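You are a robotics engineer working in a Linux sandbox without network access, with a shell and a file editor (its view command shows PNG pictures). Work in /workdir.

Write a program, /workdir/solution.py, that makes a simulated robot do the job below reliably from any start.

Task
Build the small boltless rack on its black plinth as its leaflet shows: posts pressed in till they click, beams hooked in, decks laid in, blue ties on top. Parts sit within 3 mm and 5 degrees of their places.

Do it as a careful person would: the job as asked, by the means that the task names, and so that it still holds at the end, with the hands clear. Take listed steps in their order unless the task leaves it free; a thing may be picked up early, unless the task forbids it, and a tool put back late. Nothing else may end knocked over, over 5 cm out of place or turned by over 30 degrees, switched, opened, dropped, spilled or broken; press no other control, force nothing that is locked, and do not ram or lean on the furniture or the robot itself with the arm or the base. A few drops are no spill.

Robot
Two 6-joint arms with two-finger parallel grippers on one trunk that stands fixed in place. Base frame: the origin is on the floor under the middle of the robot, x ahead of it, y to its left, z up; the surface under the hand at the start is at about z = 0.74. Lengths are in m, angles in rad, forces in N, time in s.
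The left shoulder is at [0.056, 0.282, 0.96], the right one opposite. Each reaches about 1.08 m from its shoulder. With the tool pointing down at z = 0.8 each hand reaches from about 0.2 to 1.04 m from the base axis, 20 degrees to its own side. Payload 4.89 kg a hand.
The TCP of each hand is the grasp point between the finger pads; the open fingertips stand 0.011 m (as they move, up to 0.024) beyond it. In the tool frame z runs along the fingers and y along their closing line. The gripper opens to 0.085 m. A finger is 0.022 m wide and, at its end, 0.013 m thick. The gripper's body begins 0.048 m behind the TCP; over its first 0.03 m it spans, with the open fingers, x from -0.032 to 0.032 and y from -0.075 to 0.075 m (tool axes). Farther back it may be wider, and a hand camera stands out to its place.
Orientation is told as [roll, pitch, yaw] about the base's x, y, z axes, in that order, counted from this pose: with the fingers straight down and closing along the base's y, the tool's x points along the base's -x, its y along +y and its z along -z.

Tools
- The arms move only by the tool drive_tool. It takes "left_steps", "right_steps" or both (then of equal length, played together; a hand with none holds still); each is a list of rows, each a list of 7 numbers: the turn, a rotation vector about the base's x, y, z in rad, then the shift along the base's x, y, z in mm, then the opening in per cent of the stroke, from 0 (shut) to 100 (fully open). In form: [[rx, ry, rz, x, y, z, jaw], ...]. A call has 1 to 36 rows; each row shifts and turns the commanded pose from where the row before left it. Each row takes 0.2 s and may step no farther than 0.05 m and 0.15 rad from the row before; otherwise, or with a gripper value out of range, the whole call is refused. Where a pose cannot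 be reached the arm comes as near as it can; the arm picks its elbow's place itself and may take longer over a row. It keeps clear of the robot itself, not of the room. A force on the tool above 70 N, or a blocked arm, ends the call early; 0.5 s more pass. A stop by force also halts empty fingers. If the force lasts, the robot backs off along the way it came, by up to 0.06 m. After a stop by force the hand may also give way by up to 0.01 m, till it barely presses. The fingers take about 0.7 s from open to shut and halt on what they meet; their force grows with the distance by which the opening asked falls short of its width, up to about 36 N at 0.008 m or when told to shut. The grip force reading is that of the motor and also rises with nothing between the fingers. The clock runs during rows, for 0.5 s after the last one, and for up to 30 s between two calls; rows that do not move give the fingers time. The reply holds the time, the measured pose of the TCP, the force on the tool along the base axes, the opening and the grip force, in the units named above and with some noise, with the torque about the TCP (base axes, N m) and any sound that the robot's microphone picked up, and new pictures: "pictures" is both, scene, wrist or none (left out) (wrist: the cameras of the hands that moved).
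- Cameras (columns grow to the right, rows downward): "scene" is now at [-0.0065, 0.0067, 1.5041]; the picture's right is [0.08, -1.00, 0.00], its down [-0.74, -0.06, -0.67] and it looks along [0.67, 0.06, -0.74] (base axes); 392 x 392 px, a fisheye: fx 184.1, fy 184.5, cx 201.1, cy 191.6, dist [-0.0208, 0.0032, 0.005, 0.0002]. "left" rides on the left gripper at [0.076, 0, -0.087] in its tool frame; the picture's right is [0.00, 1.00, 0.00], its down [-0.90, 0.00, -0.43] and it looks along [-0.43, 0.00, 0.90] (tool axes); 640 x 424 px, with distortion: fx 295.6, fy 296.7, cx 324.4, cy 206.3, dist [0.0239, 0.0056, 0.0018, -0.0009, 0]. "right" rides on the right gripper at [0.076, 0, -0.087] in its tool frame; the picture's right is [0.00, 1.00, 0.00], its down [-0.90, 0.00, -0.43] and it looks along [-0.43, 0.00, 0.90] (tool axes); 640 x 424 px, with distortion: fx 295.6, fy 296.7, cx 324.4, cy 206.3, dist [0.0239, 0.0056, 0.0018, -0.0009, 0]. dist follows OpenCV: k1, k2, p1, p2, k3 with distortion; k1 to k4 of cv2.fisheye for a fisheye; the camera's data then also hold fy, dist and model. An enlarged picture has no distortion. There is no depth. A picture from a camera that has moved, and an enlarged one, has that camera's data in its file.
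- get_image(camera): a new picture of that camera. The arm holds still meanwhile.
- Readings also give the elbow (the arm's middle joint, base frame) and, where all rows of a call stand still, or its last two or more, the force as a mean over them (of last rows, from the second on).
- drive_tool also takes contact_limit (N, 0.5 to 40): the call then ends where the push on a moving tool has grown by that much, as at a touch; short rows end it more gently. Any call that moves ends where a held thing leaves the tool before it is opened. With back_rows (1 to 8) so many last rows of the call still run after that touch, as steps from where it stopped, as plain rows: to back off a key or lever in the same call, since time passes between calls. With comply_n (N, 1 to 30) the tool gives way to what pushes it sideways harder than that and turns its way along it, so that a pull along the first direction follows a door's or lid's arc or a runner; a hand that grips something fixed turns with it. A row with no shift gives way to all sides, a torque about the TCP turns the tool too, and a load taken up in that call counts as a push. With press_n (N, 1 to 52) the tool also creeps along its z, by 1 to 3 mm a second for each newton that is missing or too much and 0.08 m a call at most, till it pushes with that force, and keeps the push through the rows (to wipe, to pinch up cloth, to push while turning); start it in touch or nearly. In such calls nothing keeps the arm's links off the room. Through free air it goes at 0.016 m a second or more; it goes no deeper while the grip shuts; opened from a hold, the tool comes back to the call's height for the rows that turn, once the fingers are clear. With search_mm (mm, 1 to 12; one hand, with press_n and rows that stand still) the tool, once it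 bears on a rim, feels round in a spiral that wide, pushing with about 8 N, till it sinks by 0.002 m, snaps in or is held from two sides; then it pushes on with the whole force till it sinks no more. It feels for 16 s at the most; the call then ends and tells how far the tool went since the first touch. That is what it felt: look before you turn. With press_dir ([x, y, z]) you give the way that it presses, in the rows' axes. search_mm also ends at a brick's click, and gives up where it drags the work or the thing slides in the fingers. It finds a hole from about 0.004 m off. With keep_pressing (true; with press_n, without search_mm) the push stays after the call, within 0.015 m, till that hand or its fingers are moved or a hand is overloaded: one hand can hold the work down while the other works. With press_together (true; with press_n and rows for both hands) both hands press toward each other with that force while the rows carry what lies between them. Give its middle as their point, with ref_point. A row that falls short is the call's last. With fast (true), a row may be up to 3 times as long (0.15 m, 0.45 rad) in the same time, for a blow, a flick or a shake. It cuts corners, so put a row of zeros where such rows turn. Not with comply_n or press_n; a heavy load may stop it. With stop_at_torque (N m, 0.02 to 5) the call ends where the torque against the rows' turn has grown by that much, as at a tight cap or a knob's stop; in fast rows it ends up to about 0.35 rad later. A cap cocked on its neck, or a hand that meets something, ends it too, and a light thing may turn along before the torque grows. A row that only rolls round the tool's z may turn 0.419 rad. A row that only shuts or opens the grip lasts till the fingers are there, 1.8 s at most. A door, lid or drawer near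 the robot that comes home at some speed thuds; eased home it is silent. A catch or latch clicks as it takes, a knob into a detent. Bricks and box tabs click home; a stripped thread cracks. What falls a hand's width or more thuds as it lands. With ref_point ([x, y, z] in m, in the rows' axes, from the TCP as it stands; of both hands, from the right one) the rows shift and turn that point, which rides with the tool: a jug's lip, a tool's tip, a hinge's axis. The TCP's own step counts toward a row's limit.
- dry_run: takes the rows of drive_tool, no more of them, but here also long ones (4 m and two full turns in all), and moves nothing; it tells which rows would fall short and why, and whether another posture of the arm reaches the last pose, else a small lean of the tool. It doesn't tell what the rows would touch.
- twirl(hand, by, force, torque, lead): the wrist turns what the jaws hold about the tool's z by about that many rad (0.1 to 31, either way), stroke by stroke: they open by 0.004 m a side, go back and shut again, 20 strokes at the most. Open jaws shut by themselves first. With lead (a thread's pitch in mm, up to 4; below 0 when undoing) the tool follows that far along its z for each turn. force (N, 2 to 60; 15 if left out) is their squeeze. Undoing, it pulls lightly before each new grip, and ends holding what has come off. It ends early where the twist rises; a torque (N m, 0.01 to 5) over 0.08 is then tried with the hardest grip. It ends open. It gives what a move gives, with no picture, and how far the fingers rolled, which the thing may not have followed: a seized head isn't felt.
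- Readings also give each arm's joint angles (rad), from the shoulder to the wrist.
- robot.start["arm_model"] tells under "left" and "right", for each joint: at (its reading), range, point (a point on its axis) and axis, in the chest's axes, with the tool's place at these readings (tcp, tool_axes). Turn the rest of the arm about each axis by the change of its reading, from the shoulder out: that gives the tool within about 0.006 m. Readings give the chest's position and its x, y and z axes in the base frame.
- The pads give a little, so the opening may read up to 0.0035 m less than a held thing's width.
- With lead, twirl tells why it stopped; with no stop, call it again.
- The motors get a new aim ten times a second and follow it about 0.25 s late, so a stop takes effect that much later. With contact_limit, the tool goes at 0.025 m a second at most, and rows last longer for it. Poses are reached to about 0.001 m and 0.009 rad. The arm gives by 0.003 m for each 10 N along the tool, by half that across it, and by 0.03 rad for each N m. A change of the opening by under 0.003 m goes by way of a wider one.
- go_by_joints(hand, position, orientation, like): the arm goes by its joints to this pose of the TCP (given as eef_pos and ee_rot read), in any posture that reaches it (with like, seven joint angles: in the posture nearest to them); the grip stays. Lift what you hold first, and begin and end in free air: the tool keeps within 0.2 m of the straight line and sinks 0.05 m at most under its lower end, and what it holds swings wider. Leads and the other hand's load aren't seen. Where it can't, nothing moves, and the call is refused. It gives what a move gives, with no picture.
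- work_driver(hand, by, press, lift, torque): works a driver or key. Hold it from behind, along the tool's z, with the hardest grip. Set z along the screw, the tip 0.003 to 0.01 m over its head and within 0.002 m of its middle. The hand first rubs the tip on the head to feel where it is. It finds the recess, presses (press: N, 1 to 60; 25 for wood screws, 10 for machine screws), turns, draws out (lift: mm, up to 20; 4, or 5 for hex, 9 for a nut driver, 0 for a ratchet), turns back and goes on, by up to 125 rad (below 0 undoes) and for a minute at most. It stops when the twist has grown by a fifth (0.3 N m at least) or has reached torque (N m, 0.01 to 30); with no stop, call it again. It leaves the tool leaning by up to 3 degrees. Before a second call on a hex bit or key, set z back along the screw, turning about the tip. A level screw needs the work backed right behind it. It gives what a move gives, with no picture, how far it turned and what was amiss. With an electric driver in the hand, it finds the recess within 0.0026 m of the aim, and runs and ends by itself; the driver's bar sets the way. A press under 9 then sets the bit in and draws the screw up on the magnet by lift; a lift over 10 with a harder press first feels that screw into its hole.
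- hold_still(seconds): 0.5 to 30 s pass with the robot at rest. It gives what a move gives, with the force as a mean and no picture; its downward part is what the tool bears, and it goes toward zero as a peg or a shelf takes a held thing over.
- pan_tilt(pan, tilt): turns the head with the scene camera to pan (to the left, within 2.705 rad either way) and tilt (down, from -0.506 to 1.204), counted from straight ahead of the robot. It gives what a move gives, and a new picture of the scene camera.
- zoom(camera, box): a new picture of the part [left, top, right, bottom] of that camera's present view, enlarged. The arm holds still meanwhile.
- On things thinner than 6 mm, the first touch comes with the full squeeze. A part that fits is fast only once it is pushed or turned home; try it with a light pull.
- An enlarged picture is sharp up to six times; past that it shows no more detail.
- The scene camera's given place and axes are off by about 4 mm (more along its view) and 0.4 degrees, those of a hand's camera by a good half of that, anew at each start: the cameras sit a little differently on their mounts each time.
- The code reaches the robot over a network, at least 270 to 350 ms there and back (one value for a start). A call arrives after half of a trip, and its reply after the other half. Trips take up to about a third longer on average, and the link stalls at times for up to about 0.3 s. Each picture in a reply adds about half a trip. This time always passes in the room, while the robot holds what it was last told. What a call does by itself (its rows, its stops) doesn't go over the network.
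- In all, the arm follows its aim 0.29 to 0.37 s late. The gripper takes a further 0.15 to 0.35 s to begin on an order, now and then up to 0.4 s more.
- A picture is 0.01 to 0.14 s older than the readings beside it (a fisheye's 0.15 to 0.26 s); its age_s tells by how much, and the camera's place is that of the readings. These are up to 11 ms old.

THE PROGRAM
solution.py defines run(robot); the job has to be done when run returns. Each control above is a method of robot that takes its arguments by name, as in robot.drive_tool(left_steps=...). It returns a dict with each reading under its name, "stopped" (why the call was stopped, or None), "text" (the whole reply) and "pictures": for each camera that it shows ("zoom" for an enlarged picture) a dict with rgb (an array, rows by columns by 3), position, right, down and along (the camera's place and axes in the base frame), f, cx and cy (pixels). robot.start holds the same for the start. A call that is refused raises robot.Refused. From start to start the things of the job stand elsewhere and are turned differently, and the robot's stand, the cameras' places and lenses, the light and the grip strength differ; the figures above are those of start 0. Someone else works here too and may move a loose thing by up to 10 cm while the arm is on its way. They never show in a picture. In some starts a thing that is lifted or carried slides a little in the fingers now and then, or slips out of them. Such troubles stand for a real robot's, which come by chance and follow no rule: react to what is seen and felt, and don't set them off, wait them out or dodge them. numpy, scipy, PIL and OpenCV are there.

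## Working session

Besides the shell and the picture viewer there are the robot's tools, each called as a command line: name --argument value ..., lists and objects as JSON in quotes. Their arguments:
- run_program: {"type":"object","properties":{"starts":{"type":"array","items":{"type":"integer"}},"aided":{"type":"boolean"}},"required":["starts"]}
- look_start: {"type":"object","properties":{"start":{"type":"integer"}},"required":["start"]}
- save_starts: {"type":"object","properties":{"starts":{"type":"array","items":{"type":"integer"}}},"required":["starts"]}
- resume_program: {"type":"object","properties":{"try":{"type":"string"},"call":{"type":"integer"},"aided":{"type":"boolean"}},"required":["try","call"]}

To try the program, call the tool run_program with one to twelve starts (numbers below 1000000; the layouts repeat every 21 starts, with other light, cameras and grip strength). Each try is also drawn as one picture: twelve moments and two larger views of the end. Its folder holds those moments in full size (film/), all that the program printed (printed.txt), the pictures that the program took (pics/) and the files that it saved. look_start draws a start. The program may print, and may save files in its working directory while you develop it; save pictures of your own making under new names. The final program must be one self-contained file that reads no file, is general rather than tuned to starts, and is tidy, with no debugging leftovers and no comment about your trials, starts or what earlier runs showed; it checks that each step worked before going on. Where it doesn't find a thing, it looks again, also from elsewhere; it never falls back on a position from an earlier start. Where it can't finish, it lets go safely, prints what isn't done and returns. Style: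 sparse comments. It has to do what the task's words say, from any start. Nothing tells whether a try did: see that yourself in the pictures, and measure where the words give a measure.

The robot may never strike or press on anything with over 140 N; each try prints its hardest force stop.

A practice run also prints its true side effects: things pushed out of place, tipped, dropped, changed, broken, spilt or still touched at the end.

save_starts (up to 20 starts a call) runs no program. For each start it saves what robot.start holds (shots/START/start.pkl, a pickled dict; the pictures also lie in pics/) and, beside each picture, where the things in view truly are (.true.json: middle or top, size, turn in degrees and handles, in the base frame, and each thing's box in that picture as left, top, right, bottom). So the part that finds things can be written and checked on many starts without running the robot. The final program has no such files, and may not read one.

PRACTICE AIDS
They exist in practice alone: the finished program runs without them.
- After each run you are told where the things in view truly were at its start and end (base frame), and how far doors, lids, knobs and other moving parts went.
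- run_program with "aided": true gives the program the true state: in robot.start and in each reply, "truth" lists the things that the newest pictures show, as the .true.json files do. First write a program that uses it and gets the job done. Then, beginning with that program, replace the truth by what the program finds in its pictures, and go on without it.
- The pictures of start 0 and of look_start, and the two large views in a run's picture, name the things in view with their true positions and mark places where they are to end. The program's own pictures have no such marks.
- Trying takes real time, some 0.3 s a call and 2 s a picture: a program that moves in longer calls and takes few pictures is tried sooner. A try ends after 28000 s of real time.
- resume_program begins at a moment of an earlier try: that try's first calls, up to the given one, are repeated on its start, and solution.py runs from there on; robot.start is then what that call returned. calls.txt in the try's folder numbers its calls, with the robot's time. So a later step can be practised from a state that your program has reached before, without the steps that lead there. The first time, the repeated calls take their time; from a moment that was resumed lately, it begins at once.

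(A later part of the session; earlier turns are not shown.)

```bash
cd /workdir && cat src/80_job.py
```

```text
# ---------------------------------------------------------------- the job

LOOKOUTS = {'left': [((-0.26, -0.22, 0.46), (-0.24, -0.04, 0.04)), ((-0.42, 0.0, 0.42), (-0.22, 0.03, 0.05)),
                     ((-0.06, -0.10, 0.44), (-0.25, 0.0, 0.05))],
            'right': [((0.10, -0.24, 0.46), (0.08, -0.08, 0.0)), ((0.33, -0.06, 0.42), (0.10, -0.06, 0.0))]}
HEAD_TILES = [((-0.42, -0.28, 0), (-0.05, 0.15, 0.1)), ((-0.2, -0.25, 0), (0.2, 0.1, 0.1)), ((0.0, -0.3, 0), (0.4, 0.12, 0))]
TABLE_MIDDLE = np.array([0.82, 0, TABLE_Z])
DEEP_ENOUGH = {'post': 10 * MM, 'beam': 8 * MM, 'deck': 3.5 * MM, 'tie': 6 * MM}
PUSHES = {'post': (4, 7, 11, 16), 'beam': (4, 7), 'deck': (4, 7), 'tie': (4, 7, 11, 16)}
SMALL_SLIPS = np.r_[np.zeros((1, 3)), 9 * np.eye(3), -9 * np.eye(3)]
LARGE_SLIPS = np.r_[SMALL_SLIPS, grid((-14, 0, 14), (0, 14), (-45, -30, -15, 0, 15, 30, 45)).reshape(-1, 3)]
MOST_MOVES, MOST_SETBACKS = 80, 14
ASIDES = [(0, 0), (0, 0), (0, 1.2), (0, -1.2), (1.2, 0), (-1.2, 0), (0, 2.2), (0, -2.2)]


def stray(kind, A, B):
    """How far apart any point of a part is between two poses."""
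    return np.linalg.norm(apply(A, SHAPES[kind].points) - apply(B, SHAPES[kind].points), axis=1).max()


class Builder(Planner):
    silent = 0

    @property
    def free_arms(self):
        return [arm for arm in self.rig.arms if not arm.load]

    @property
    def step(self):
        """The leaflet's step that is under way, or its last."""
        return next((step for step in STEPS if not set(step) <= set(self.built)), STEPS[-1])

    def set_built(self, slots):
        self.built = slots
        boxes = [SHAPES['plinth'].boxes] + [SHAPES[s.kind].boxes + np.r_[np.tile(s.pose[:3, 3], 2), 0, 0] for s in slots]
        self.rack.shape = Shape(np.concatenate(boxes), 3.5, np.concatenate(boxes)[:, 7])

    def watch(self, arm, points):
        """Pictures of these points from the hand, the head and the other hand."""
        views = [arm.look(), self.rig.zoom(points), self.rig.zoom(points, self.rig.other(arm))]
        return [v for v in views if v]

    # -------------------------------------------------------- surveying

    def look_round(self, wander):
        """Pictures of the whole work surface; with wander, from places a little off the usual ones."""
        views = [self.rig.zoom(apply(self.rack.pose, corners(*tile))) for tile in HEAD_TILES]
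        for arm in self.free_arms:
            for eye, target in LOOKOUTS[arm.name]:
                eye, target = np.array([eye, target]) + wander * self.rng.uniform(-1, 1, (2, 3)) * [1, 1, 0.2]
                views.append(self.look_from(arm, *apply(self.rack.pose, np.array([eye, target]))))
            self.park(arm)
            views.append(arm.look())
        return [v for v in views if v]

    def first_look(self):
        """Finds the plinth and learns how the cameras sit and how they see colour."""
        rig = self.rig
        rig.turn_head(TABLE_MIDDLE + 0.04 * Z)
        rough = [rig.zoom(TABLE_MIDDLE + corners((-0.25, -0.35, 0), (0.25, 0.3, 0)))]
        for views in (rough, [arm.look() for arm in rig.arms]):
            for view in views:
                view.camera.table_tone = table_tone([view], TABLE_MIDDLE)
            self.rack = self.rack or find_plinth(views, self.rng)
        if self.rack is None:
            raise Trouble('the plinth is not to be seen')
        views = self.look_round(0)
        for camera in rig.cameras:
            camera.table_tone = table_tone([v for v in views if v.camera is camera], self.rack.pose[:3, 3])
        by_head, by_hands = (find_plinth([v for v in views if (v.camera is rig.head) == head], self.rng) for head in (True, False))
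        if by_head and by_hands:
            seen, true = (unit(apply(inverse(rig.scene.pose), p.middle)) for p in (by_head, by_hands))
            rig.head.error = rig.head.error + np.r_[np.cross(seen, true), 0, 0, 0]
        self.rack = by_hands or self.rack
        fit([self.rack], views, (8, 6, 4, 3, 2, 2), on_table, cameras=rig.cameras)
        return views

    def locate_rack(self, views):
        fit([self.rack], views, (8, 5, 3, 2), on_table, self.loose)
        if edge_support(self.rack, views, self.loose)[0] < 0.3:
            found = find_plinth(views, self.rng)
            if found is None:
                raise Trouble('the plinth is not to be seen')
            self.rack.pose = found.pose
            fit([self.rack], views, (8, 6, 4, 3, 2), on_table)

    def survey(self, wander=0.0):
        """Takes stock of the rack and of all the parts that are not built in."""
        first = not self.rig.head.settled
        for arm in self.rig.arms:
            self.withdraw(arm)
        for arm in self.rig.arms:
            self.park(arm)
        self.unseen = True
        views = self.first_look() if first else self.look_round(wander)
        self.locate_rack(views)
        held = [arm.load for arm in self.rig.arms if arm.load]
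        wanted = Counter(s.kind for s in SLOTS if s not in self.built) - Counter(p.kind for p in held)
        self.votes = Votes(views, self.rack.pose @ pose((-0.54, -0.42, 2 * MM)), (1.06, 0.78, 0.24), [(BACKDROP, self.rack.pose)])
        found = find_parts(views, self.votes, [self.rack, *held], [p for p in self.loose if p not in held], wanted, self.rng)
        fit([self.rack, *found], views, (4, 3, 2, 2), resting, held, self.rig.cameras)
        self.loose = held + found
        if first:
            for camera in self.rig.cameras:
                camera.settle()
        self.unseen = False
        self.note('survey', len(self.built), *['%s %.2f' % (p.kind[0], merit(p, views, [self.rack, *self.loose])) for p in found], views=views)
        for slot in self.step:
            if slot in self.built:
                self.accept(slot, *self.misfit(slot, views), 4 * MM)

    def misfit(self, slot, views):
        """A built part as the views show it, and how far that is from its place."""
        rest = copy.copy(self)
        rest.rack = copy.copy(self.rack)
        rest.set_built([s for s in self.built if s is not slot])
        place = self.rack.pose @ slot.pose
        others = [rest.rack, *self.loose]
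        part = best_fit(slot.kind, [place, shifted(place, 5 * MM * Z)], views, (4, 3, 2, 1.5), seated, others)
        support, count = edge_support(part, views, others)
        self.note('misfit', slot.name, inverse(place) @ part.pose, support, count)
        return part, stray(slot.kind, part.pose, place) if support > 0.2 or count < 150 else np.inf

    def accept(self, slot, part, error, tolerance):
        """Counts a part as loose again if it is too far from its place."""
        if error > tolerance:
            self.set_built([s for s in self.built if s is not slot])
            self.loose.append(part)
            raise Trouble(f'the {slot.name} does not sit right')

    # -------------------------------------------------------- picking up

    def relocate(self, arm, part):
        before = part.pose
        views, known = self.watch(arm, apply(part.pose, part.shape.points)), [self.rack, *self.loose]
        part.pose = pin_down(part, views, known, ((7, 5, 3), (5, 3, 2, 2))).pose
        self.note('prelook', inverse(before) @ part.pose, edge_support(part, views, known)[0], merit(part, views, known), views=views)
        if edge_support(part, views, known)[0] < 0.3:
            self.loose.remove(part)
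            raise Trouble(f'the {part.kind} is not where it was')

    def approach(self, transfer):
        """Brings the open hand before the part and looks closely; gives the grip, or None if the plan no longer fits."""
        arm, part, before = transfer.arm, transfer.part, transfer.part.pose
        grip = transfer.way_out.poses[0] @ transfer.grasp
        self.park(self.rig.other(arm))
        loaded = Body(arm.side, transfer.width, (part.shape, inverse(transfer.grasp)))
        carry = PathFinder(loaded, shifted(grip, LIFT * Z), transfer.way_in.poses[-1] @ transfer.grasp,
                           [s for s in self.solids(arm) if s[1] is not before], self.zones)
        if carry.path(self.rng) is None:
            self.shun(transfer)
            return None
        arm.set_jaws(transfer.width + transfer.way_out.jaw_room)
        self.travel(arm, backed_off(grip))
        self.relocate(arm, part)
        return part.pose @ inverse(before) @ grip if stray(part.kind, before, part.pose) < 5 * MM else None

    def grasp(self, transfer, grip):
        """Moves in and shuts the fingers, a little short if they meet something; gives the part's pose in the tool."""
        arm, kind = transfer.arm, transfer.part.kind
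        held = inverse(transfer.grasp)
        self.glide(arm, backed_off(grip, 0.7))
        arm.trim(0 * Z, 1.2 * MM)
        if arm.slide(grip, 6 * MM, contact_limit=4, still=1):
            short = 2 * MM - (inverse(grip) @ arm.tool)[2, 3]
            if short > 8 * MM:
                raise Trouble(f'something is in the way to the {kind}')
            held = shifted(held, short * Z)
            arm.slide(backed_off(grip, short / BACK_OFF))
        arm.trim(0 * Z, 1.2 * MM)
        opening = arm.opening
        arm.set_jaws(0)
        self.note('grasp', arm=arm)
        if abs(arm.width - transfer.width) > 4 * MM or arm.width < 1.5 * MM:
            arm.set_jaws(opening)
            raise Trouble(f'the fingers missed the {kind}')
        arm.trail = []
        return held

    def pull(self, transfer):
        """Drags a part over the table under the shut fingertips."""
        arm, part = transfer.arm, transfer.part
        touch, shift = part.pose @ transfer.grasp, (transfer.way_in.poses[0] - part.pose)[:3, 3]
        self.park(self.rig.other(arm))
        arm.set_jaws(0)
        self.travel(arm, backed_off(touch))
        self.glide(arm, shifted(touch, 8 * MM * Z))
        arm.trim(0 * Z)
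        if arm.slide(shifted(touch, -7 * MM * Z), 2 * MM, contact_limit=3, still=1):
            start = arm.tool
            arm.slide(shifted(arm.aim, -1.5 * MM * Z), still=1)
            self.note('pressed', arm=arm)
            arm.slide(shifted(arm.aim, shift), 4 * MM, contact_limit=10, still=1)
            self.note('pulled', arm=arm)
            part.pose, part.shunned = shifted(part.pose, (arm.tool - start)[:3, 3] * [1, 1, 0]), 0.0
        arm.trail = [backed_off(arm.aim), shifted(arm.aim, 5 * MM * Z)]
        self.withdraw(arm)
        self.relocate(arm, part)

    def take(self, transfer, grip):
        arm, part = transfer.arm, transfer.part
        arm.held, arm.load, grip = self.grasp(transfer, grip), part, arm.aim
        stop = arm.slide(shifted(arm.aim, LIFT * Z), 6 * MM, contact_limit=15, still=1)
        self.check_load(arm)
        if stop:
            arm.slide(grip, 2 * MM, contact_limit=20)
            self.let_go(arm)
            raise Trouble(f'the {part.kind} does not come free')

    # -------------------------------------------------------- putting in

    def measure(self, arm):
        """Finds from pictures how the load sits in the fingers and where the rack is."""
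        part, tool = arm.load, arm.tool
        points = apply(part.pose, part.shape.points)
        views = self.watch(arm, np.r_[points + 0.025 * (Y + Z), points - 0.025 * (Y + Z)])
        others = [p for p in self.loose if p is not part]
        before, rack = part.pose, self.rack.pose
        for slips in (SMALL_SLIPS, LARGE_SLIPS):
            guesses = [tool @ pose((x * MM, 0, z * MM), turn(a * DEG * Y)) @ arm.held for x, z, a in slips]
            part.pose = best_fit(part.kind, guesses, views, (9, 6, 4, 3), lambda p: pinched(p, tool), [self.rack, *others]).pose
            if edge_support(part, views, [self.rack, *others])[0] > 0.42:
                break
        fit([self.rack, part], views, (4, 3, 2, 1.5, 1.5), lambda p: pinched(p, tool) if p is part else on_table(p),
            others, [v.camera for v in views])
        supports = [edge_support(p, views, [self.rack, *self.loose]) for p in (part, self.rack)]
        self.note('measure', inverse(before) @ part.pose, inverse(rack) @ self.rack.pose, *np.ravel(supports), views=views)
        if any(support < 0.25 and count > 150 for support, count in supports):
            raise Trouble(f'the {part.kind} or the rack is not where it was')
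        arm.held = inverse(tool) @ part.pose

    def grip_at(self, arm, place):
        """The tool pose that holds the load at this place in the rack's frame."""
        return self.rack.pose @ place @ inverse(arm.held)

    def load_place(self, arm):
        return inverse(self.rack.pose) @ arm.tool @ arm.held

    def line_up(self, arm, place):
        self.glide(arm, self.grip_at(arm, place))
        arm.trim(arm.held[:3, 3])

    def nudge(self, arm, place, step, limit):
        """Moves the load toward this place till it touches something; tells whether it did."""
        stop = arm.slide(self.grip_at(arm, place), step, contact_limit=limit, still=1)
        self.note('nudge', place, arm=arm)
        self.check_load(arm)
        return bool(stop)

    def thread(self, arm, outside, inside):
        """Takes a beam in between the posts: its right end first, then, with that on its post, the left end."""
        askew = turned(outside, Z * (inside[1, 3] - outside[1, 3] - 7 * MM) / 0.2, outside[:3, 3] - 0.1 * X)
        offset = -2.5 * MM
        self.line_up(arm, shifted(outside, offset * X))
        while self.nudge(arm, shifted(askew, offset * X), 2 * MM, 3.5) and offset > -6 * MM:
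            offset -= 2 * MM
            self.nudge(arm, shifted(outside, offset * X), 3 * MM, 8)
        for offset in np.arange(1.2, 5.5, 0.8) * MM:
            if self.nudge(arm, shifted(askew, offset * X), 0.6 * MM, 3):
                offset = self.load_place(arm)[0, 3] - askew[0, 3] + 0.5 * MM
            if not self.nudge(arm, shifted(inside, offset * X), 2 * MM, 5) or self.load_place(arm)[1, 3] > inside[1, 3] - 5 * MM:
                return
        raise Trouble('the beam does not go between the posts')

    def between_posts(self, arm, place):
        """The place, shifted along the beam to midway between the touches on the two posts."""
        place, touches = shifted(place, (self.load_place(arm) - place)[0, 3] * X), []
        self.nudge(arm, place, 2 * MM, 5)
        for side in SIGNS:
            self.nudge(arm, shifted(place, side * 5 * MM * X), 0.6 * MM, 2.5)
            touches.append((self.load_place(arm) - place)[0, 3])
        return shifted(place, np.mean(touches) * X)

    def press(self, arm, goal, limits):
        """Presses down toward the goal, harder in stages, till it clicks or is held up well short."""
        heard = len(self.rig.heard)
        for limit in limits:
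            arm.slide(shifted(goal, -(1 + 0.5 * limit) * MM * Z), 2 * MM, contact_limit=limit, still=1)
            self.note('press', limit, (arm.tool - goal)[2, 3] * 1000, arm=arm)
            self.check_load(arm)
            if 'leant on' in self.rig.heard[heard:]:
                raise Trouble(f'the {arm.name} arm touched something')
            if 'snap' in self.rig.heard[heard:] or limit > limits[0] and (arm.tool - goal)[2, 3] > 7 * MM:
                return

    def insert(self, arm, seat, hover):
        """Lowers the load into its seat, a little aside if it meets a rim."""
        kind, clicks = arm.load.kind, self.rig.clicks
        corners_of_seat = apply(seat, arm.load.shape.points)
        self.measure(arm)
        for aside in ASIDES:
            aside = np.r_[aside if kind in ('post', 'tie') else (0, sum(aside)), 0] * MM
            start = self.between_posts(arm, shifted(hover, aside)) if kind == 'beam' else shifted(hover, aside)
            self.line_up(arm, start)
            self.press(arm, self.grip_at(arm, shifted(seat, (start - hover)[:3, 3])), PUSHES[kind])
            if self.rig.clicks > clicks:
                return
            self.measure(arm)
            height = (apply(self.load_place(arm), arm.load.shape.points) - corners_of_seat)[:, 2].max()
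            self.note('height', height * 1000)
            if height < DEEP_ENOUGH[kind]:
                return
            arm.slide(self.grip_at(arm, start), 3 * MM, contact_limit=10, still=1)
        raise Trouble(f'the {kind} does not go in')

    def push_home(self, slot):
        """Pushes with the shut fingers on top of a part, or of the tie that caps it; gives the arm that did."""
        place = self.rack.pose @ slot.pose
        pile = [slot] + [s for s in self.built if s.kind == 'tie' and s.pose[0, 3] == slot.pose[0, 3]]
        top = pile[-1].pose[2, 3] + SHAPES[pile[-1].kind].high[:, 2].max()
        ways, way = pushers((top - slot.pose[2, 3]) * Z), Way([place, shifted(place, 22 * MM * Z)], 0, 0)
        solids = self.rack_solids([s for s in self.built if s not in pile]) + [p.solid for p in self.loose]
        costs = [rate(arm.side, ways, way, solids, self.zones) + 0.3 * (gap(arm.aim, place)[0] > 0.25) for arm in self.rig.arms]
        a, i = np.unravel_index(np.argmin(costs), np.shape(costs))
        arm, goal = self.rig.arms[a], place @ ways.poses[i]
        if not np.isfinite(costs[a][i]):
            raise Trouble(f'no way to push the {slot.name} home')
        self.park(self.rig.other(arm))
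        arm.set_jaws(0)
        self.travel(arm, shifted(goal, 22 * MM * Z))
        arm.trim(0 * Z)
        self.press(arm, goal, (5, 10, 16, 24))
        self.withdraw(arm)
        return arm

    def click_posts(self):
        """Pushes on the posts, the newest first, till as many clicks hold as there are posts."""
        posts = [s for s in self.built if s.kind == 'post']
        for slot in posts[::-1]:
            if self.rig.clicks + self.silent < len(posts):
                self.push_home(slot)
        self.silent = max(0, len(posts) - self.rig.clicks)

    def inspect(self, arm, slot):
        views = self.watch(arm, apply(self.rack.pose @ slot.pose, SHAPES[slot.kind].points))
        fit([self.rack], views, (3, 2), on_table, self.loose)
        self.note('placed', self.rig.clicks, views=views)
        return self.misfit(slot, views)

    def bring(self, arm, way):
        """Carries the load to where it hovers over its seat."""
        hover, *outer = (inverse(self.rack.pose) @ T for T in way.poses[1:])
        kind, held = arm.load.kind, arm.held
        self.travel(arm, self.grip_at(arm, outer[-1]))
        for place, following in zip(outer[::-1], [*outer[-2::-1], hover]):
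            self.measure(arm)
            if stray(kind, held, arm.held) > 7 * MM and not np.isfinite(self.rate_held(arm, way)):
                raise Trouble(f'the {kind} has slid too far in the fingers')
            if kind == 'beam' and following is hover:
                self.thread(arm, place, hover)
            else:
                self.line_up(arm, place)
                self.glide(arm, self.grip_at(arm, following))

    def build_in(self, transfer):
        arm, slot = transfer.arm, transfer.slot
        seat, hover = (inverse(self.rack.pose) @ T for T in transfer.way_in.poses[:2])
        if stray(slot.kind, self.load_place(arm), hover) > 25 * MM:
            self.bring(arm, transfer.way_in)
        self.insert(arm, seat, hover)
        self.loose.remove(self.let_go(arm))
        self.set_built(self.built + [slot])
        part, error = self.inspect(arm, slot)
        if 2 * MM < error < DEEP_ENOUGH[slot.kind] and slot.kind != 'deck':
            part, error = self.inspect(self.push_home(slot), slot)
        self.accept(slot, part, error, 2.5 * MM)

    def set_down(self, transfer):
        arm, (spot, above) = transfer.arm, transfer.way_in.poses
        self.travel(arm, above @ inverse(arm.held))
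        with suppress(Trouble):
            self.measure(arm)
            self.glide(arm, above @ inverse(arm.held))
        if arm.load:
            arm.slide(shifted(spot, -8 * MM * Z) @ inverse(arm.held), 2 * MM, contact_limit=3)
            self.let_go(arm)

    def hand_over(self, transfer):
        giver, part, taking = transfer.arm, transfer.part, transfer.taker
        taker = taking.arm
        self.travel(giver, transfer.way_in.poses[0] @ transfer.grasp)
        self.measure(giver)
        taker.set_jaws(taking.width + JAW_ROOM)
        grip = part.pose @ taking.grasp
        if taker.body.room(grip[None], [Body(giver.side, giver.width).balls(giver.tool)])[0, 0] < 5 * MM:
            raise Trouble(f'the {part.kind} has slid too far in the fingers')
        self.travel(taker, backed_off(grip))
        self.measure(giver)
        held = self.grasp(taking, part.pose @ taking.grasp)
        self.let_go(giver)
        taker.load, taker.held = part, held
        self.park(giver)

    def let_go(self, arm):
        part, arm.load = arm.load, None
        arm.set_jaws(arm.width + JAW_ROOM)
        arm.trail = [backed_off(arm.aim)]
        self.withdraw(arm)
        return part

    def note(self, *args, **kwargs):
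        pass

    # -------------------------------------------------------- the whole

    def deliver(self, transfer):
        if transfer.slot:
            self.build_in(transfer)
        elif transfer.taker:
            self.hand_over(transfer)
        else:
            self.set_down(transfer)

    def move_one(self, tries_with_load):
        """Brings one part a step further."""
        slots = [s for s in self.step if s not in self.built]
        for arm in self.rig.arms:
            if arm.load:
                transfer = self.onward(arm, hindmost(slots) if tries_with_load < 2 else [])
                self.note('onward', transfer=transfer)
                return self.deliver(transfer)
        transfer = self.next_transfer(slots)
        self.note('transfer', transfer=transfer)
        if not transfer.width:
            return self.pull(transfer)
        try:
            grip = self.approach(transfer)
            if grip is not None:
                self.take(transfer, grip)
                self.deliver(transfer)
        except Trouble:
            self.shun(transfer)
            raise

    def work(self):
        """Goes through the leaflet; after a setback, and at the end, it takes stock anew."""
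        setbacks, tries_with_load, fresh = 0, 0, False
        for _ in range(MOST_MOVES):
            try:
                if not fresh:
                    self.survey(0.06 * bool(setbacks))
                    fresh = True
                elif len(self.built) < len(SLOTS):
                    self.move_one(tries_with_load)
                    self.click_posts()
                    fresh = len(self.built) < len(SLOTS)
                else:
                    return
            except Trouble as trouble:
                print('Setback:', trouble)
                setbacks, fresh = setbacks + 1, False
                tries_with_load = tries_with_load + 1 if len(self.free_arms) < 2 else 0
                if setbacks > MOST_SETBACKS:
                    return

    def stand_clear(self):
        for arm in self.rig.arms:
            with suppress(Trouble):
                self.withdraw(arm)
                if arm.load:
                    self.set_down(self.onward(arm, []))
                self.park(arm)


def run(robot):
    builder = Builder(robot)
    builder.work()
    builder.stand_clear()
    missing = [slot.name for slot in SLOTS if slot not in builder.built]
    missing += ['the click of a post'] * bool(builder.silent)
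    print('Not done: ' + ', '.join(missing) if missing else 'The rack is built.')
```

```bash
cd /workdir && cat src/10_geom.py src/20_shapes.py src/30_vision.py
```

```text
"""Builds the small boltless rack on its plinth, as its leaflet shows."""
import copy
import itertools
from collections import Counter, namedtuple
from contextlib import suppress
from types import SimpleNamespace

import cv2
import numpy as np
from scipy import ndimage
from scipy.optimize import linear_sum_assignment
from scipy.sparse.csgraph import dijkstra
from scipy.spatial.distance import cdist
from scipy.spatial.transform import Rotation

MM = 1e-3
DEG = np.pi / 180
X, Y, Z = np.eye(3)
HANDS = ('left', 'right')


# ---------------------------------------------------------------- poses

def pose(position=(0, 0, 0), rotation=np.eye(3)):
    T = np.zeros(np.broadcast_shapes(np.shape(position)[:-1], np.shape(rotation)[:-2]) + (4, 4))
    T[..., :3, :3], T[..., :3, 3], T[..., 3, 3] = rotation, position, 1
    return T


def turn(vector):
    return Rotation.from_rotvec(vector).as_matrix()


def turn_of(R):
    return Rotation.from_matrix(R).as_rotvec()


def inverse(T):
    back = np.swapaxes(T[..., :3, :3], -1, -2)
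    return pose(-(back @ T[..., :3, 3:])[..., 0], back)


def apply(T, points):
    return points @ np.swapaxes(T[..., :3, :3], -1, -2) + (T[:3, 3] if T.ndim == 2 else T[..., None, :3, 3])


def shifted(T, by):
    return pose(T[..., :3, 3] + by, T[..., :3, :3])


def turned(T, vector, about):
    R = turn(vector)
    return pose(about - R @ about, R) @ T


def unit(v):
    return v / np.maximum(np.linalg.norm(v, axis=-1, keepdims=True), 1e-12)


def heading(v):
    return np.arctan2(v[1], v[0])


def dot(a, b):
    return np.sum(a * b, -1)


def flat_pose(x, y, z, yaw):
    return pose((x, y, z), turn(Z * yaw))


def gap(A, B):
    """Distance and angle between two poses."""
    return np.linalg.norm(A[:3, 3] - B[:3, 3]), np.linalg.norm(turn_of(A[:3, :3].T @ B[:3, :3]))


def between(A, B, step=4 * MM):
    """Poses on the straight way from A to B, without A."""
    shift, spin = B[:3, 3] - A[:3, 3], turn_of(B[:3, :3] @ A[:3, :3].T)
    count = max(1, int(np.ceil(max(np.linalg.norm(shift), 0.2 * np.linalg.norm(spin)) / step)))
    shares = np.arange(1, count + 1)[:, None] / count
    return pose(A[:3, 3] + shares * shift, turn(shares * spin) @ A[:3, :3])

# ---------------------------------------------------------------- shapes

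def box(x, y, z, rounding=0.0):
    """A box in mm; a single number stands for a size centred on zero."""
    spans = [(-s / 2, s / 2) if np.isscalar(s) else sorted(s) for s in (x, y, z)]
    return np.r_[np.array(spans).T.ravel(), rounding] * MM


class Shape:
    """A union of boxes, with sample points along its real edges."""

    def __init__(self, boxes, spacing=3.0, colours=0):
        self.boxes = boxes = np.c_[np.array(boxes)[:, :7], np.broadcast_to(colours, len(boxes))]
        self.low, self.high = boxes[:, :3], boxes[:, 3:6]
        self.middle = (self.low.min(0) + self.high.max(0)) / 2
        self.half = self.high.max(0) - self.middle
        self.radius = np.linalg.norm(self.half)
        rows = []
        for b, axis, s1, s2 in itertools.product(boxes, range(3), (-1, 1), (-1, 1)):
            t, n1, n2 = np.roll(np.eye(3), -axis, 0) * [[1], [s1], [s2]]
            half = (b[3:6] - b[:3]) / 2
            length = 2 * half[axis] - 2.4 * MM
            count = int(np.ceil(length / (spacing * MM)))
            for along in ((np.arange(count) + 0.5) / max(count, 1) - 0.5) * length:
                rows.append(np.r_[b[:3] + half + half * (n1 + n2) + t * along, t, n1, n2, b[6:]])
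        rows = np.array(rows)
        p, n1, n2 = rows[:, :3], rows[:, 6:9], rows[:, 9:12]
        covered = [self.distance(p + 0.1 * MM * n) < 0 for n in (n1 - n2, n2 - n1, n1 + n2)]
        rows = rows[~np.any(covered, 0)]
        self.points, self.tangent, self.side1, self.side2 = np.split(rows[:, :12], 4, 1)
        self.rounding, self.colours = rows[:, 12:13], rows[:, 13].astype(int)

    def distance(self, points):
        q = np.maximum(self.low - points[..., None, :], points[..., None, :] - self.high)
        return (np.linalg.norm(np.maximum(q, 0), axis=-1) + np.minimum(q.max(-1), 0)).min(-1)

    def hides(self, eye, points, grow=0.0):
        """Which points lie behind this shape as seen from the eye."""
        ray = points - eye
        ray = np.where(np.abs(ray) < 1e-9, 1e-9, ray)[:, None, :]
        a, b = (self.low - grow - eye) / ray, (self.high + grow - eye) / ray
        enter, leave = np.minimum(a, b).max(-1), np.maximum(a, b).min(-1)
        return ((enter < leave) & (enter < 1) & (leave > 0)).any(1)


SIGNS = (-1, 1)
TABLE_Z = 0.74
POST_LENGTH = 205 * MM
POCKET_TOPS = (94, 164)
SOCKET_X, SOCKET_Y = 110, 52
PLINTH_TOP, SOCKET_TOP = 16, 38

BOXES = {
    'plinth': [box(260, 140, (4, PLINTH_TOP), 1.2)] +
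              [box((sx * SOCKET_X - 11.3, sx * SOCKET_X + 11.3), (sy * SOCKET_Y - 13.3, sy * SOCKET_Y + 13.3),
                   (PLINTH_TOP, SOCKET_TOP), 0.3) for sx in SIGNS for sy in SIGNS],
    'post': [box(16, 20, (0, 205), 1.4)] +
            [box((s * 8, s * 17.4), 13.6, (top - 17.5, top), 0.3) for s in SIGNS for top in POCKET_TOPS],
    'beam': [box(203, 10, (13, 27), 0.8)] + [box((s * 95.5, s * 101.5), 8, (0, 13), 0.8) for s in SIGNS],
    'deck': [box(180, 114, (8, 11), 0.4), box(172, 92, (0, 8), 1.5), box(4, 100, (11, 35), 1.0)],
    'tie': [box(22, 130, (12, 21), 1.0)] + [box(21.5, (s * 39, s * 64.8), (0, 12), 0.3) for s in SIGNS],
}
KINDS = list(BOXES)
SHAPES = {kind: Shape(BOXES[kind], 3.5, i) for i, kind in enumerate(KINDS)}


class Part:
    def __init__(self, kind, T):
        self.kind, self.shape, self.pose = kind, SHAPES[kind], T
        self.shunned = 0.0

    @property
    def middle(self):
        return apply(self.pose, self.shape.middle)

    @property
    def solid(self):
        return self.shape, self.pose


def fingertip(width):
    """How far the fingertips stand beyond the TCP at this opening."""
    return np.sqrt(0.0575 ** 2 - (width / 2 - 0.0057) ** 2) - 0.033


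def hand_outline(width):
    """Boxes in the tool frame that cover what the hand hides from a camera."""
    w, tip = width / MM / 2, fingertip(width) / MM
    boxes = [box(76, 76, (-250, -62)), box(40, 60, (-62, -46))]
    for s in SIGNS:
        boxes += [box(23, (s * (w - 0.3), s * (w + 8.5)), (tip - 39, tip + 0.5)),
                  box(19, (s * (w + 2), s * (w + 15)), (tip - 45, tip - 4)),
                  box(30, (s * (w + 2), s * (w + 33)), (tip - 60, tip - 34)),
                  box(40, (s * min(w + 1, 8), s * (w + 17)), (-90, tip - 42)),
                  box(30, (s * 50, s * 76), (-90, -22))]
    return Shape(boxes, 1e3)


# ---------------------------------------------------------------- pictures and model fitting

CAMERA_IN_TOOL = pose((0.0757, 0.0, -0.087), turn(-0.4452 * Y) @ turn(90 * DEG * Z))


class Camera:
    """Holds how a camera sits on its mount, compared with its given place."""

    def __init__(self, place_error, turn_error):
        self.error = self.expected = np.zeros(6)
        self.spread = np.repeat([turn_error, place_error], 3)
        self.table_tone, self.settled = None, False

    def settle(self):
        self.expected, self.spread, self.settled = self.error, np.repeat([0.0006, 0.0003], 3), True

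    @property
    def correction(self):
        return pose(self.error[3:], turn(self.error[:3]))


def given_pose(picture):
    axes = np.c_[picture['right'], picture['down'], picture['along']]
    return pose(picture['position'], Rotation.from_matrix(axes).as_matrix())


def ramp(value, zero, one):
    return np.clip((value - zero) / (one - zero), 0, 1)


def tones(rgb):
    logs = np.log(rgb + 4)
    return np.stack([logs[..., 0] - logs[..., 1], logs[..., 2] - logs[..., 1], logs.mean(-1)], -1)


class View:
    def __init__(self, picture, camera, screens=(), balls=np.zeros((0, 4))):
        self.camera, self.screens, self.balls = camera, list(screens), balls
        self.given = given_pose(picture)
        self.focal = np.array([picture['f'], picture.get('fy', picture['f'])])
        self.centre = np.array([picture['cx'], picture['cy']])
        self.lens = picture.get('dist', np.zeros(4))
        self.fisheye = picture.get('model') == 'fisheye'
        self.rgb = np.asarray(picture['rgb'], np.float32)
        self.size = np.array(self.rgb.shape[1::-1])
        self.slopes, self.colours = {}, None

    @property
    def pose(self):
        return self.given @ self.camera.correction

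    def project(self, points):
        """Pixels of points in the base frame, and which of them are in the picture."""
        q = apply(inverse(self.pose), points)
        x, y = np.moveaxis(q[..., :2] / np.maximum(q[..., 2:], 1e-3), -1, 0)
        r2, k = x * x + y * y, self.lens
        if self.fisheye:
            a = np.arctan(np.sqrt(r2))
            scale = a * np.polyval(np.r_[k[3::-1], 1], a * a) / np.sqrt(r2 + 1e-12)
            x, y = x * scale, y * scale
        else:
            scale = 1 + k[0] * r2 + k[1] * r2 * r2
            x, y = (x * scale + 2 * k[2] * x * y + k[3] * (r2 + 2 * x * x),
                    y * scale + 2 * k[3] * x * y + k[2] * (r2 + 2 * y * y))
        uv = np.stack([x, y], -1) * self.focal + self.centre
        return uv, (q[..., 2] > 0.02) & np.all((uv > 2) & (uv < self.size - 3), -1)

    def hidden(self, points, others=()):
        eye = self.pose[:3, 3]
        centres, radii = self.balls[:, :3] - eye, self.balls[:, 3]
        along = unit(points - eye) @ centres.T
        mask = ((dot(centres, centres) - along ** 2 < radii ** 2) & (along > 0) &
                (along < np.linalg.norm(points - eye, axis=1)[:, None])).any(1)
        for shape, T in self.screens + [(p.shape, p.pose) for p in others]:
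            back = inverse(T)
            e, q = apply(back, eye), apply(back, points)
            ray = q - e
            t = np.clip(ray @ (shape.middle - e) / np.sum(ray * ray, 1), 0, 1)
            near = np.linalg.norm(e + t[:, None] * ray - shape.middle, axis=1) < shape.radius
            mask[near] |= shape.hides(e, q[near])
        return mask

    def likeness(self, uv):
        """How much these pixels look like each kind of part and, last, like the table."""
        if self.colours is None:
            red, blue, light = np.moveaxis(tones(cv2.GaussianBlur(self.rgb, (0, 0), 0.7)) - self.camera.table_tone, -1, 0)
            grey = ramp(blue - red, 0.03, 0.1) * ramp(blue - red, 0.5, 0.35)
            cool = grey * ramp(blue - red, 0.07, 0.15)
            self.colours = np.dstack([cool * ramp(light, -0.4, -0.6),
                                      grey * ramp(light, 0.35, 0.05) * ramp(light, -1.4, -0.6),
                                      ramp(red, 0.33, 0.45),
                                      cool * ramp(light, -0.6, -0.35),
                                      ramp(blue, 0.25, 0.4) * ramp(blue + 0.6 * red, 0.12, 0.25),
                                      ramp(np.hypot(red, blue), 0.08, 0.04) * ramp(light, -0.8, -0.5)]).astype(np.float32)
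        u, v = np.moveaxis(np.clip(uv + 0.5, 0, self.size - 1).astype(int), -1, 0)
        return self.colours[v, u]

    def edge_strength(self, uv, normal, blur):
        """Contrast across the given directions, less the contrast along them."""
        if blur not in self.slopes:
            smooth = cv2.GaussianBlur(self.rgb, (0, 0), blur)
            light = cv2.GaussianBlur(self.rgb.mean(2), (0, 0), 8 * blur + 4)[..., None] + 25
            self.slopes[blur] = [cv2.Scharr(smooth, -1, *d, scale=np.hypot(blur, 0.8) / 32) / light
                                 for d in ((1, 0), (0, 1))]
        gx, gy = (sample(g, uv) for g in self.slopes[blur])
        nx, ny = normal[..., :1], normal[..., 1:]
        return np.linalg.norm(gx * nx + gy * ny, axis=-1) - 0.7 * np.linalg.norm(gy * nx - gx * ny, axis=-1)


def sample(image, uv):
    flat = uv.reshape(-1, 2).astype(np.float32)
    padded = np.resize(flat, (len(flat) // 512 + 1, 512, 2))
    values = cv2.remap(image, padded, None, cv2.INTER_LINEAR, borderMode=cv2.BORDER_REPLICATE)
    return values.reshape((-1,) + image.shape[2:])[:len(flat)].reshape(uv.shape[:-1] + image.shape[2:])


class Edges:
    """The edge points of a part that a view shows, with their pixels and outward pixel normals."""

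    def __init__(self, view, part, others):
        shape, T = part.solid
        eye = apply(inverse(T), view.pose[:3, 3])
        sight = unit(eye - shape.points)
        facing = np.array([dot(sight, shape.side1), dot(sight, shape.side2)])
        outline = facing.min(0) < 0.08
        corner = unit(shape.side1 + shape.side2)
        across = unit(np.cross(shape.tangent, sight))
        across *= np.where(dot(across, corner) < 0, -1, 1)[:, None]
        points = apply(T, shape.points + shape.rounding * (np.where(outline[:, None], across, corner) - shape.side1 - shape.side2))
        uv, keep = view.project(points)
        keep &= (facing.max(0) > 0.08) & (np.abs(dot(sight, shape.tangent)) < 0.97)
        keep[keep] = ~shape.hides(eye, (shape.points + 0.3 * MM * corner)[keep])
        keep[keep] = ~view.hidden(points[keep], [p for p in others if p is not part])
        self.view, self.points, self.uv = view, points[keep], uv[keep]
        self.outline, self.colours = outline[keep], shape.colours[keep]
        along, out = view.project(self.points + MM * np.array([shape.tangent, across])[:, keep] @ T[:3, :3].T)[0] - self.uv
        normal = unit(along)[:, ::-1] * [1, -1]
        self.normal = normal * np.where(dot(normal, out) < 0, -1, 1)[:, None]

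    def search(self, reach):
        """Looks across each edge point, up to reach (m); gives pixel offsets, their trust and the search width."""
        view, normal, rows = self.view, self.normal[:, None], np.arange(len(self.uv))
        scale = view.focal[0] / apply(inverse(view.pose), self.points)[:, 2]
        width = np.clip(reach * scale, 1.5, 40)
        blur = float(np.clip(2.0 ** np.round(np.log2(np.median(width) / 6)), 0.5, 4))
        steps = np.linspace(-1, 1, 25)
        probes = self.uv[:, None] + (width[:, None] * steps)[..., None] * normal
        strength = view.edge_strength(probes, normal, blur)
        aside = normal * np.maximum(1.5 * MM * scale, 1.6)[:, None, None]
        inner, outer = (view.likeness(probes + s * aside)[rows, :, self.colours] for s in SIGNS)
        fitting = np.where(self.outline[:, None], 0.15 + 0.85 * inner * (1 - 0.5 * outer), 0.15 + 0.25 * np.minimum(inner, outer))
        mid = strength[:, 1:-1]
        peaks = (mid >= strength[:, :-2]) & (mid > strength[:, 2:]) & (mid > 0)
        merit = np.where(peaks, np.sqrt(np.abs(mid)) * (fitting * np.exp(-1.5 * steps ** 2))[:, 1:-1], 0)
        best = merit.argmax(1) + 1
        a, b, c = (strength[rows, best + k] for k in (-1, 0, 1))
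        fine = np.clip(0.5 * (a - c) / np.minimum(a - 2 * b + c, -1e-9), -0.5, 0.5)
        trust = np.where(merit.max(1) > 0, b * b / (b * b + 0.02 ** 2), 0) * fitting[rows, best]
        return (steps[best] + fine / 12) * width, trust, width


def fit(parts, views, reaches, freedom, others=(), cameras=()):
    """Moves the parts (and corrects the cameras) till their edges lie on those in the views.

    freedom(part) gives how far each may turn about and shift along the base's axes, or a 6x6 stiffness.
    """
    count = 6 * (len(parts) + len(cameras))
    moved = np.zeros(count)
    stiffness = np.zeros((count, count))
    for i, spread in enumerate([freedom(p) for p in parts] + [c.spread for c in cameras]):
        stiffness[6 * i:6 * i + 6, 6 * i:6 * i + 6] = spread if np.ndim(spread) == 2 else np.diag(1 / spread ** 2)
    moved[6 * len(parts):] = np.ravel([c.error - c.expected for c in cameras])
    for reach in reaches:
        rows, offsets, trusts, widths = [], [], [], []
        for view, (i, part) in itertools.product(views, enumerate(parts)):
            edges = Edges(view, part, {*parts, *others})
            if len(edges.uv) < 5:
                continue
            offset, trust, width = edges.search(reach * MM)
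            T, points, normal = view.pose, edges.points, edges.normal
            q = apply(inverse(T), points)
            pull = np.c_[normal, -np.sum(normal * q[:, :2], 1) / q[:, 2]] * view.focal[0] / q[:, 2:]
            push = pull @ T[:3, :3].T
            J = np.zeros((len(q), count))
            J[:, 6 * i:6 * i + 6] = np.c_[np.cross(points - part.middle, push), push]
            if view.camera in cameras:
                k = 6 * (len(parts) + list(cameras).index(view.camera))
                J[:, k:k + 6] = -np.c_[np.cross(q, pull), pull]
            noise = np.hypot(1.0, 0.5 * MM * view.focal[0] / q[:, 2])
            rows.append(J)
            offsets.append(offset)
            trusts.append(trust / noise ** 2)
            widths.append(width)
        if not rows:
            return
        J, offset, trust, width = (np.concatenate(v) for v in (rows, offsets, trusts, widths))
        step = np.zeros(count)
        for tolerance in (0.8, 0.45, 0.3):
            weight = trust / (1 + ((offset - J @ step) / (tolerance * width)) ** 2) ** 2
            step = np.linalg.solve((J.T * weight) @ J + stiffness, (J.T * weight) @ offset - stiffness @ moved)
        moved += step
        for part, s in zip(parts, step.reshape(-1, 6)):
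            part.pose = shifted(turned(part.pose, s[:3], part.middle), s[3:])
        for camera, s in zip(cameras, step.reshape(-1, 6)[len(parts):]):
            camera.error = camera.error + s


def edge_support(part, views, others=()):
    """The share of the part's visible edges that the views bear out, and how many points that rests on."""
    good = total = 0.0
    for view in views:
        edges = Edges(view, part, others)
        if len(edges.uv) >= 5:
            offset, trust, width = edges.search(1.5 * MM)
            good += np.sum(trust * np.exp(-(offset / (0.55 * width)) ** 2))
            total += np.where(edges.outline, 1, 0.4).sum()
    return good / max(total, 1e-9), total


def free(_):
    return np.repeat([0.3, 0.03], 3)


def level(_):
    return np.array([1e-5, 1e-5, 0.3, 0.03, 0.03, 0.003])


def on_table(_):
    return np.array([1e-5, 1e-5, 0.1, 0.01, 0.01, 1e-4])


def stiffness_in(frame, part, spread):
    """Stiffness for a part that may turn about and shift along the axes of this frame."""
    R = frame[:3, :3].T
    to_frame = np.block([[R, np.zeros((3, 3))], [R @ np.cross(frame[:3, 3] - part.middle, np.eye(3)), R]])
    return to_frame.T @ np.diag(1 / np.array(spread) ** 2) @ to_frame


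def pinched(part, tool):
    """Between the pads a part may slide and swivel in their plane."""
    return stiffness_in(tool, part, [0.01, 0.06, 0.01, 0.004, 0.0007, 0.004])


def seated(part):
    """In the rack a part may stand too high or aslant; a deck may also lie too far along the beams."""
    play = {'post': [0, 0, 0, 0, 0], 'beam': [0, 1, 0, 0, 0], 'deck': [1, 1, 0, 1, 0], 'tie': [1, 0, 0, 0, 0]}[part.kind]
    return stiffness_in(part.pose, part, np.where(play + [1], 0.01, np.repeat([1e-4, 1e-5], 3)))
```

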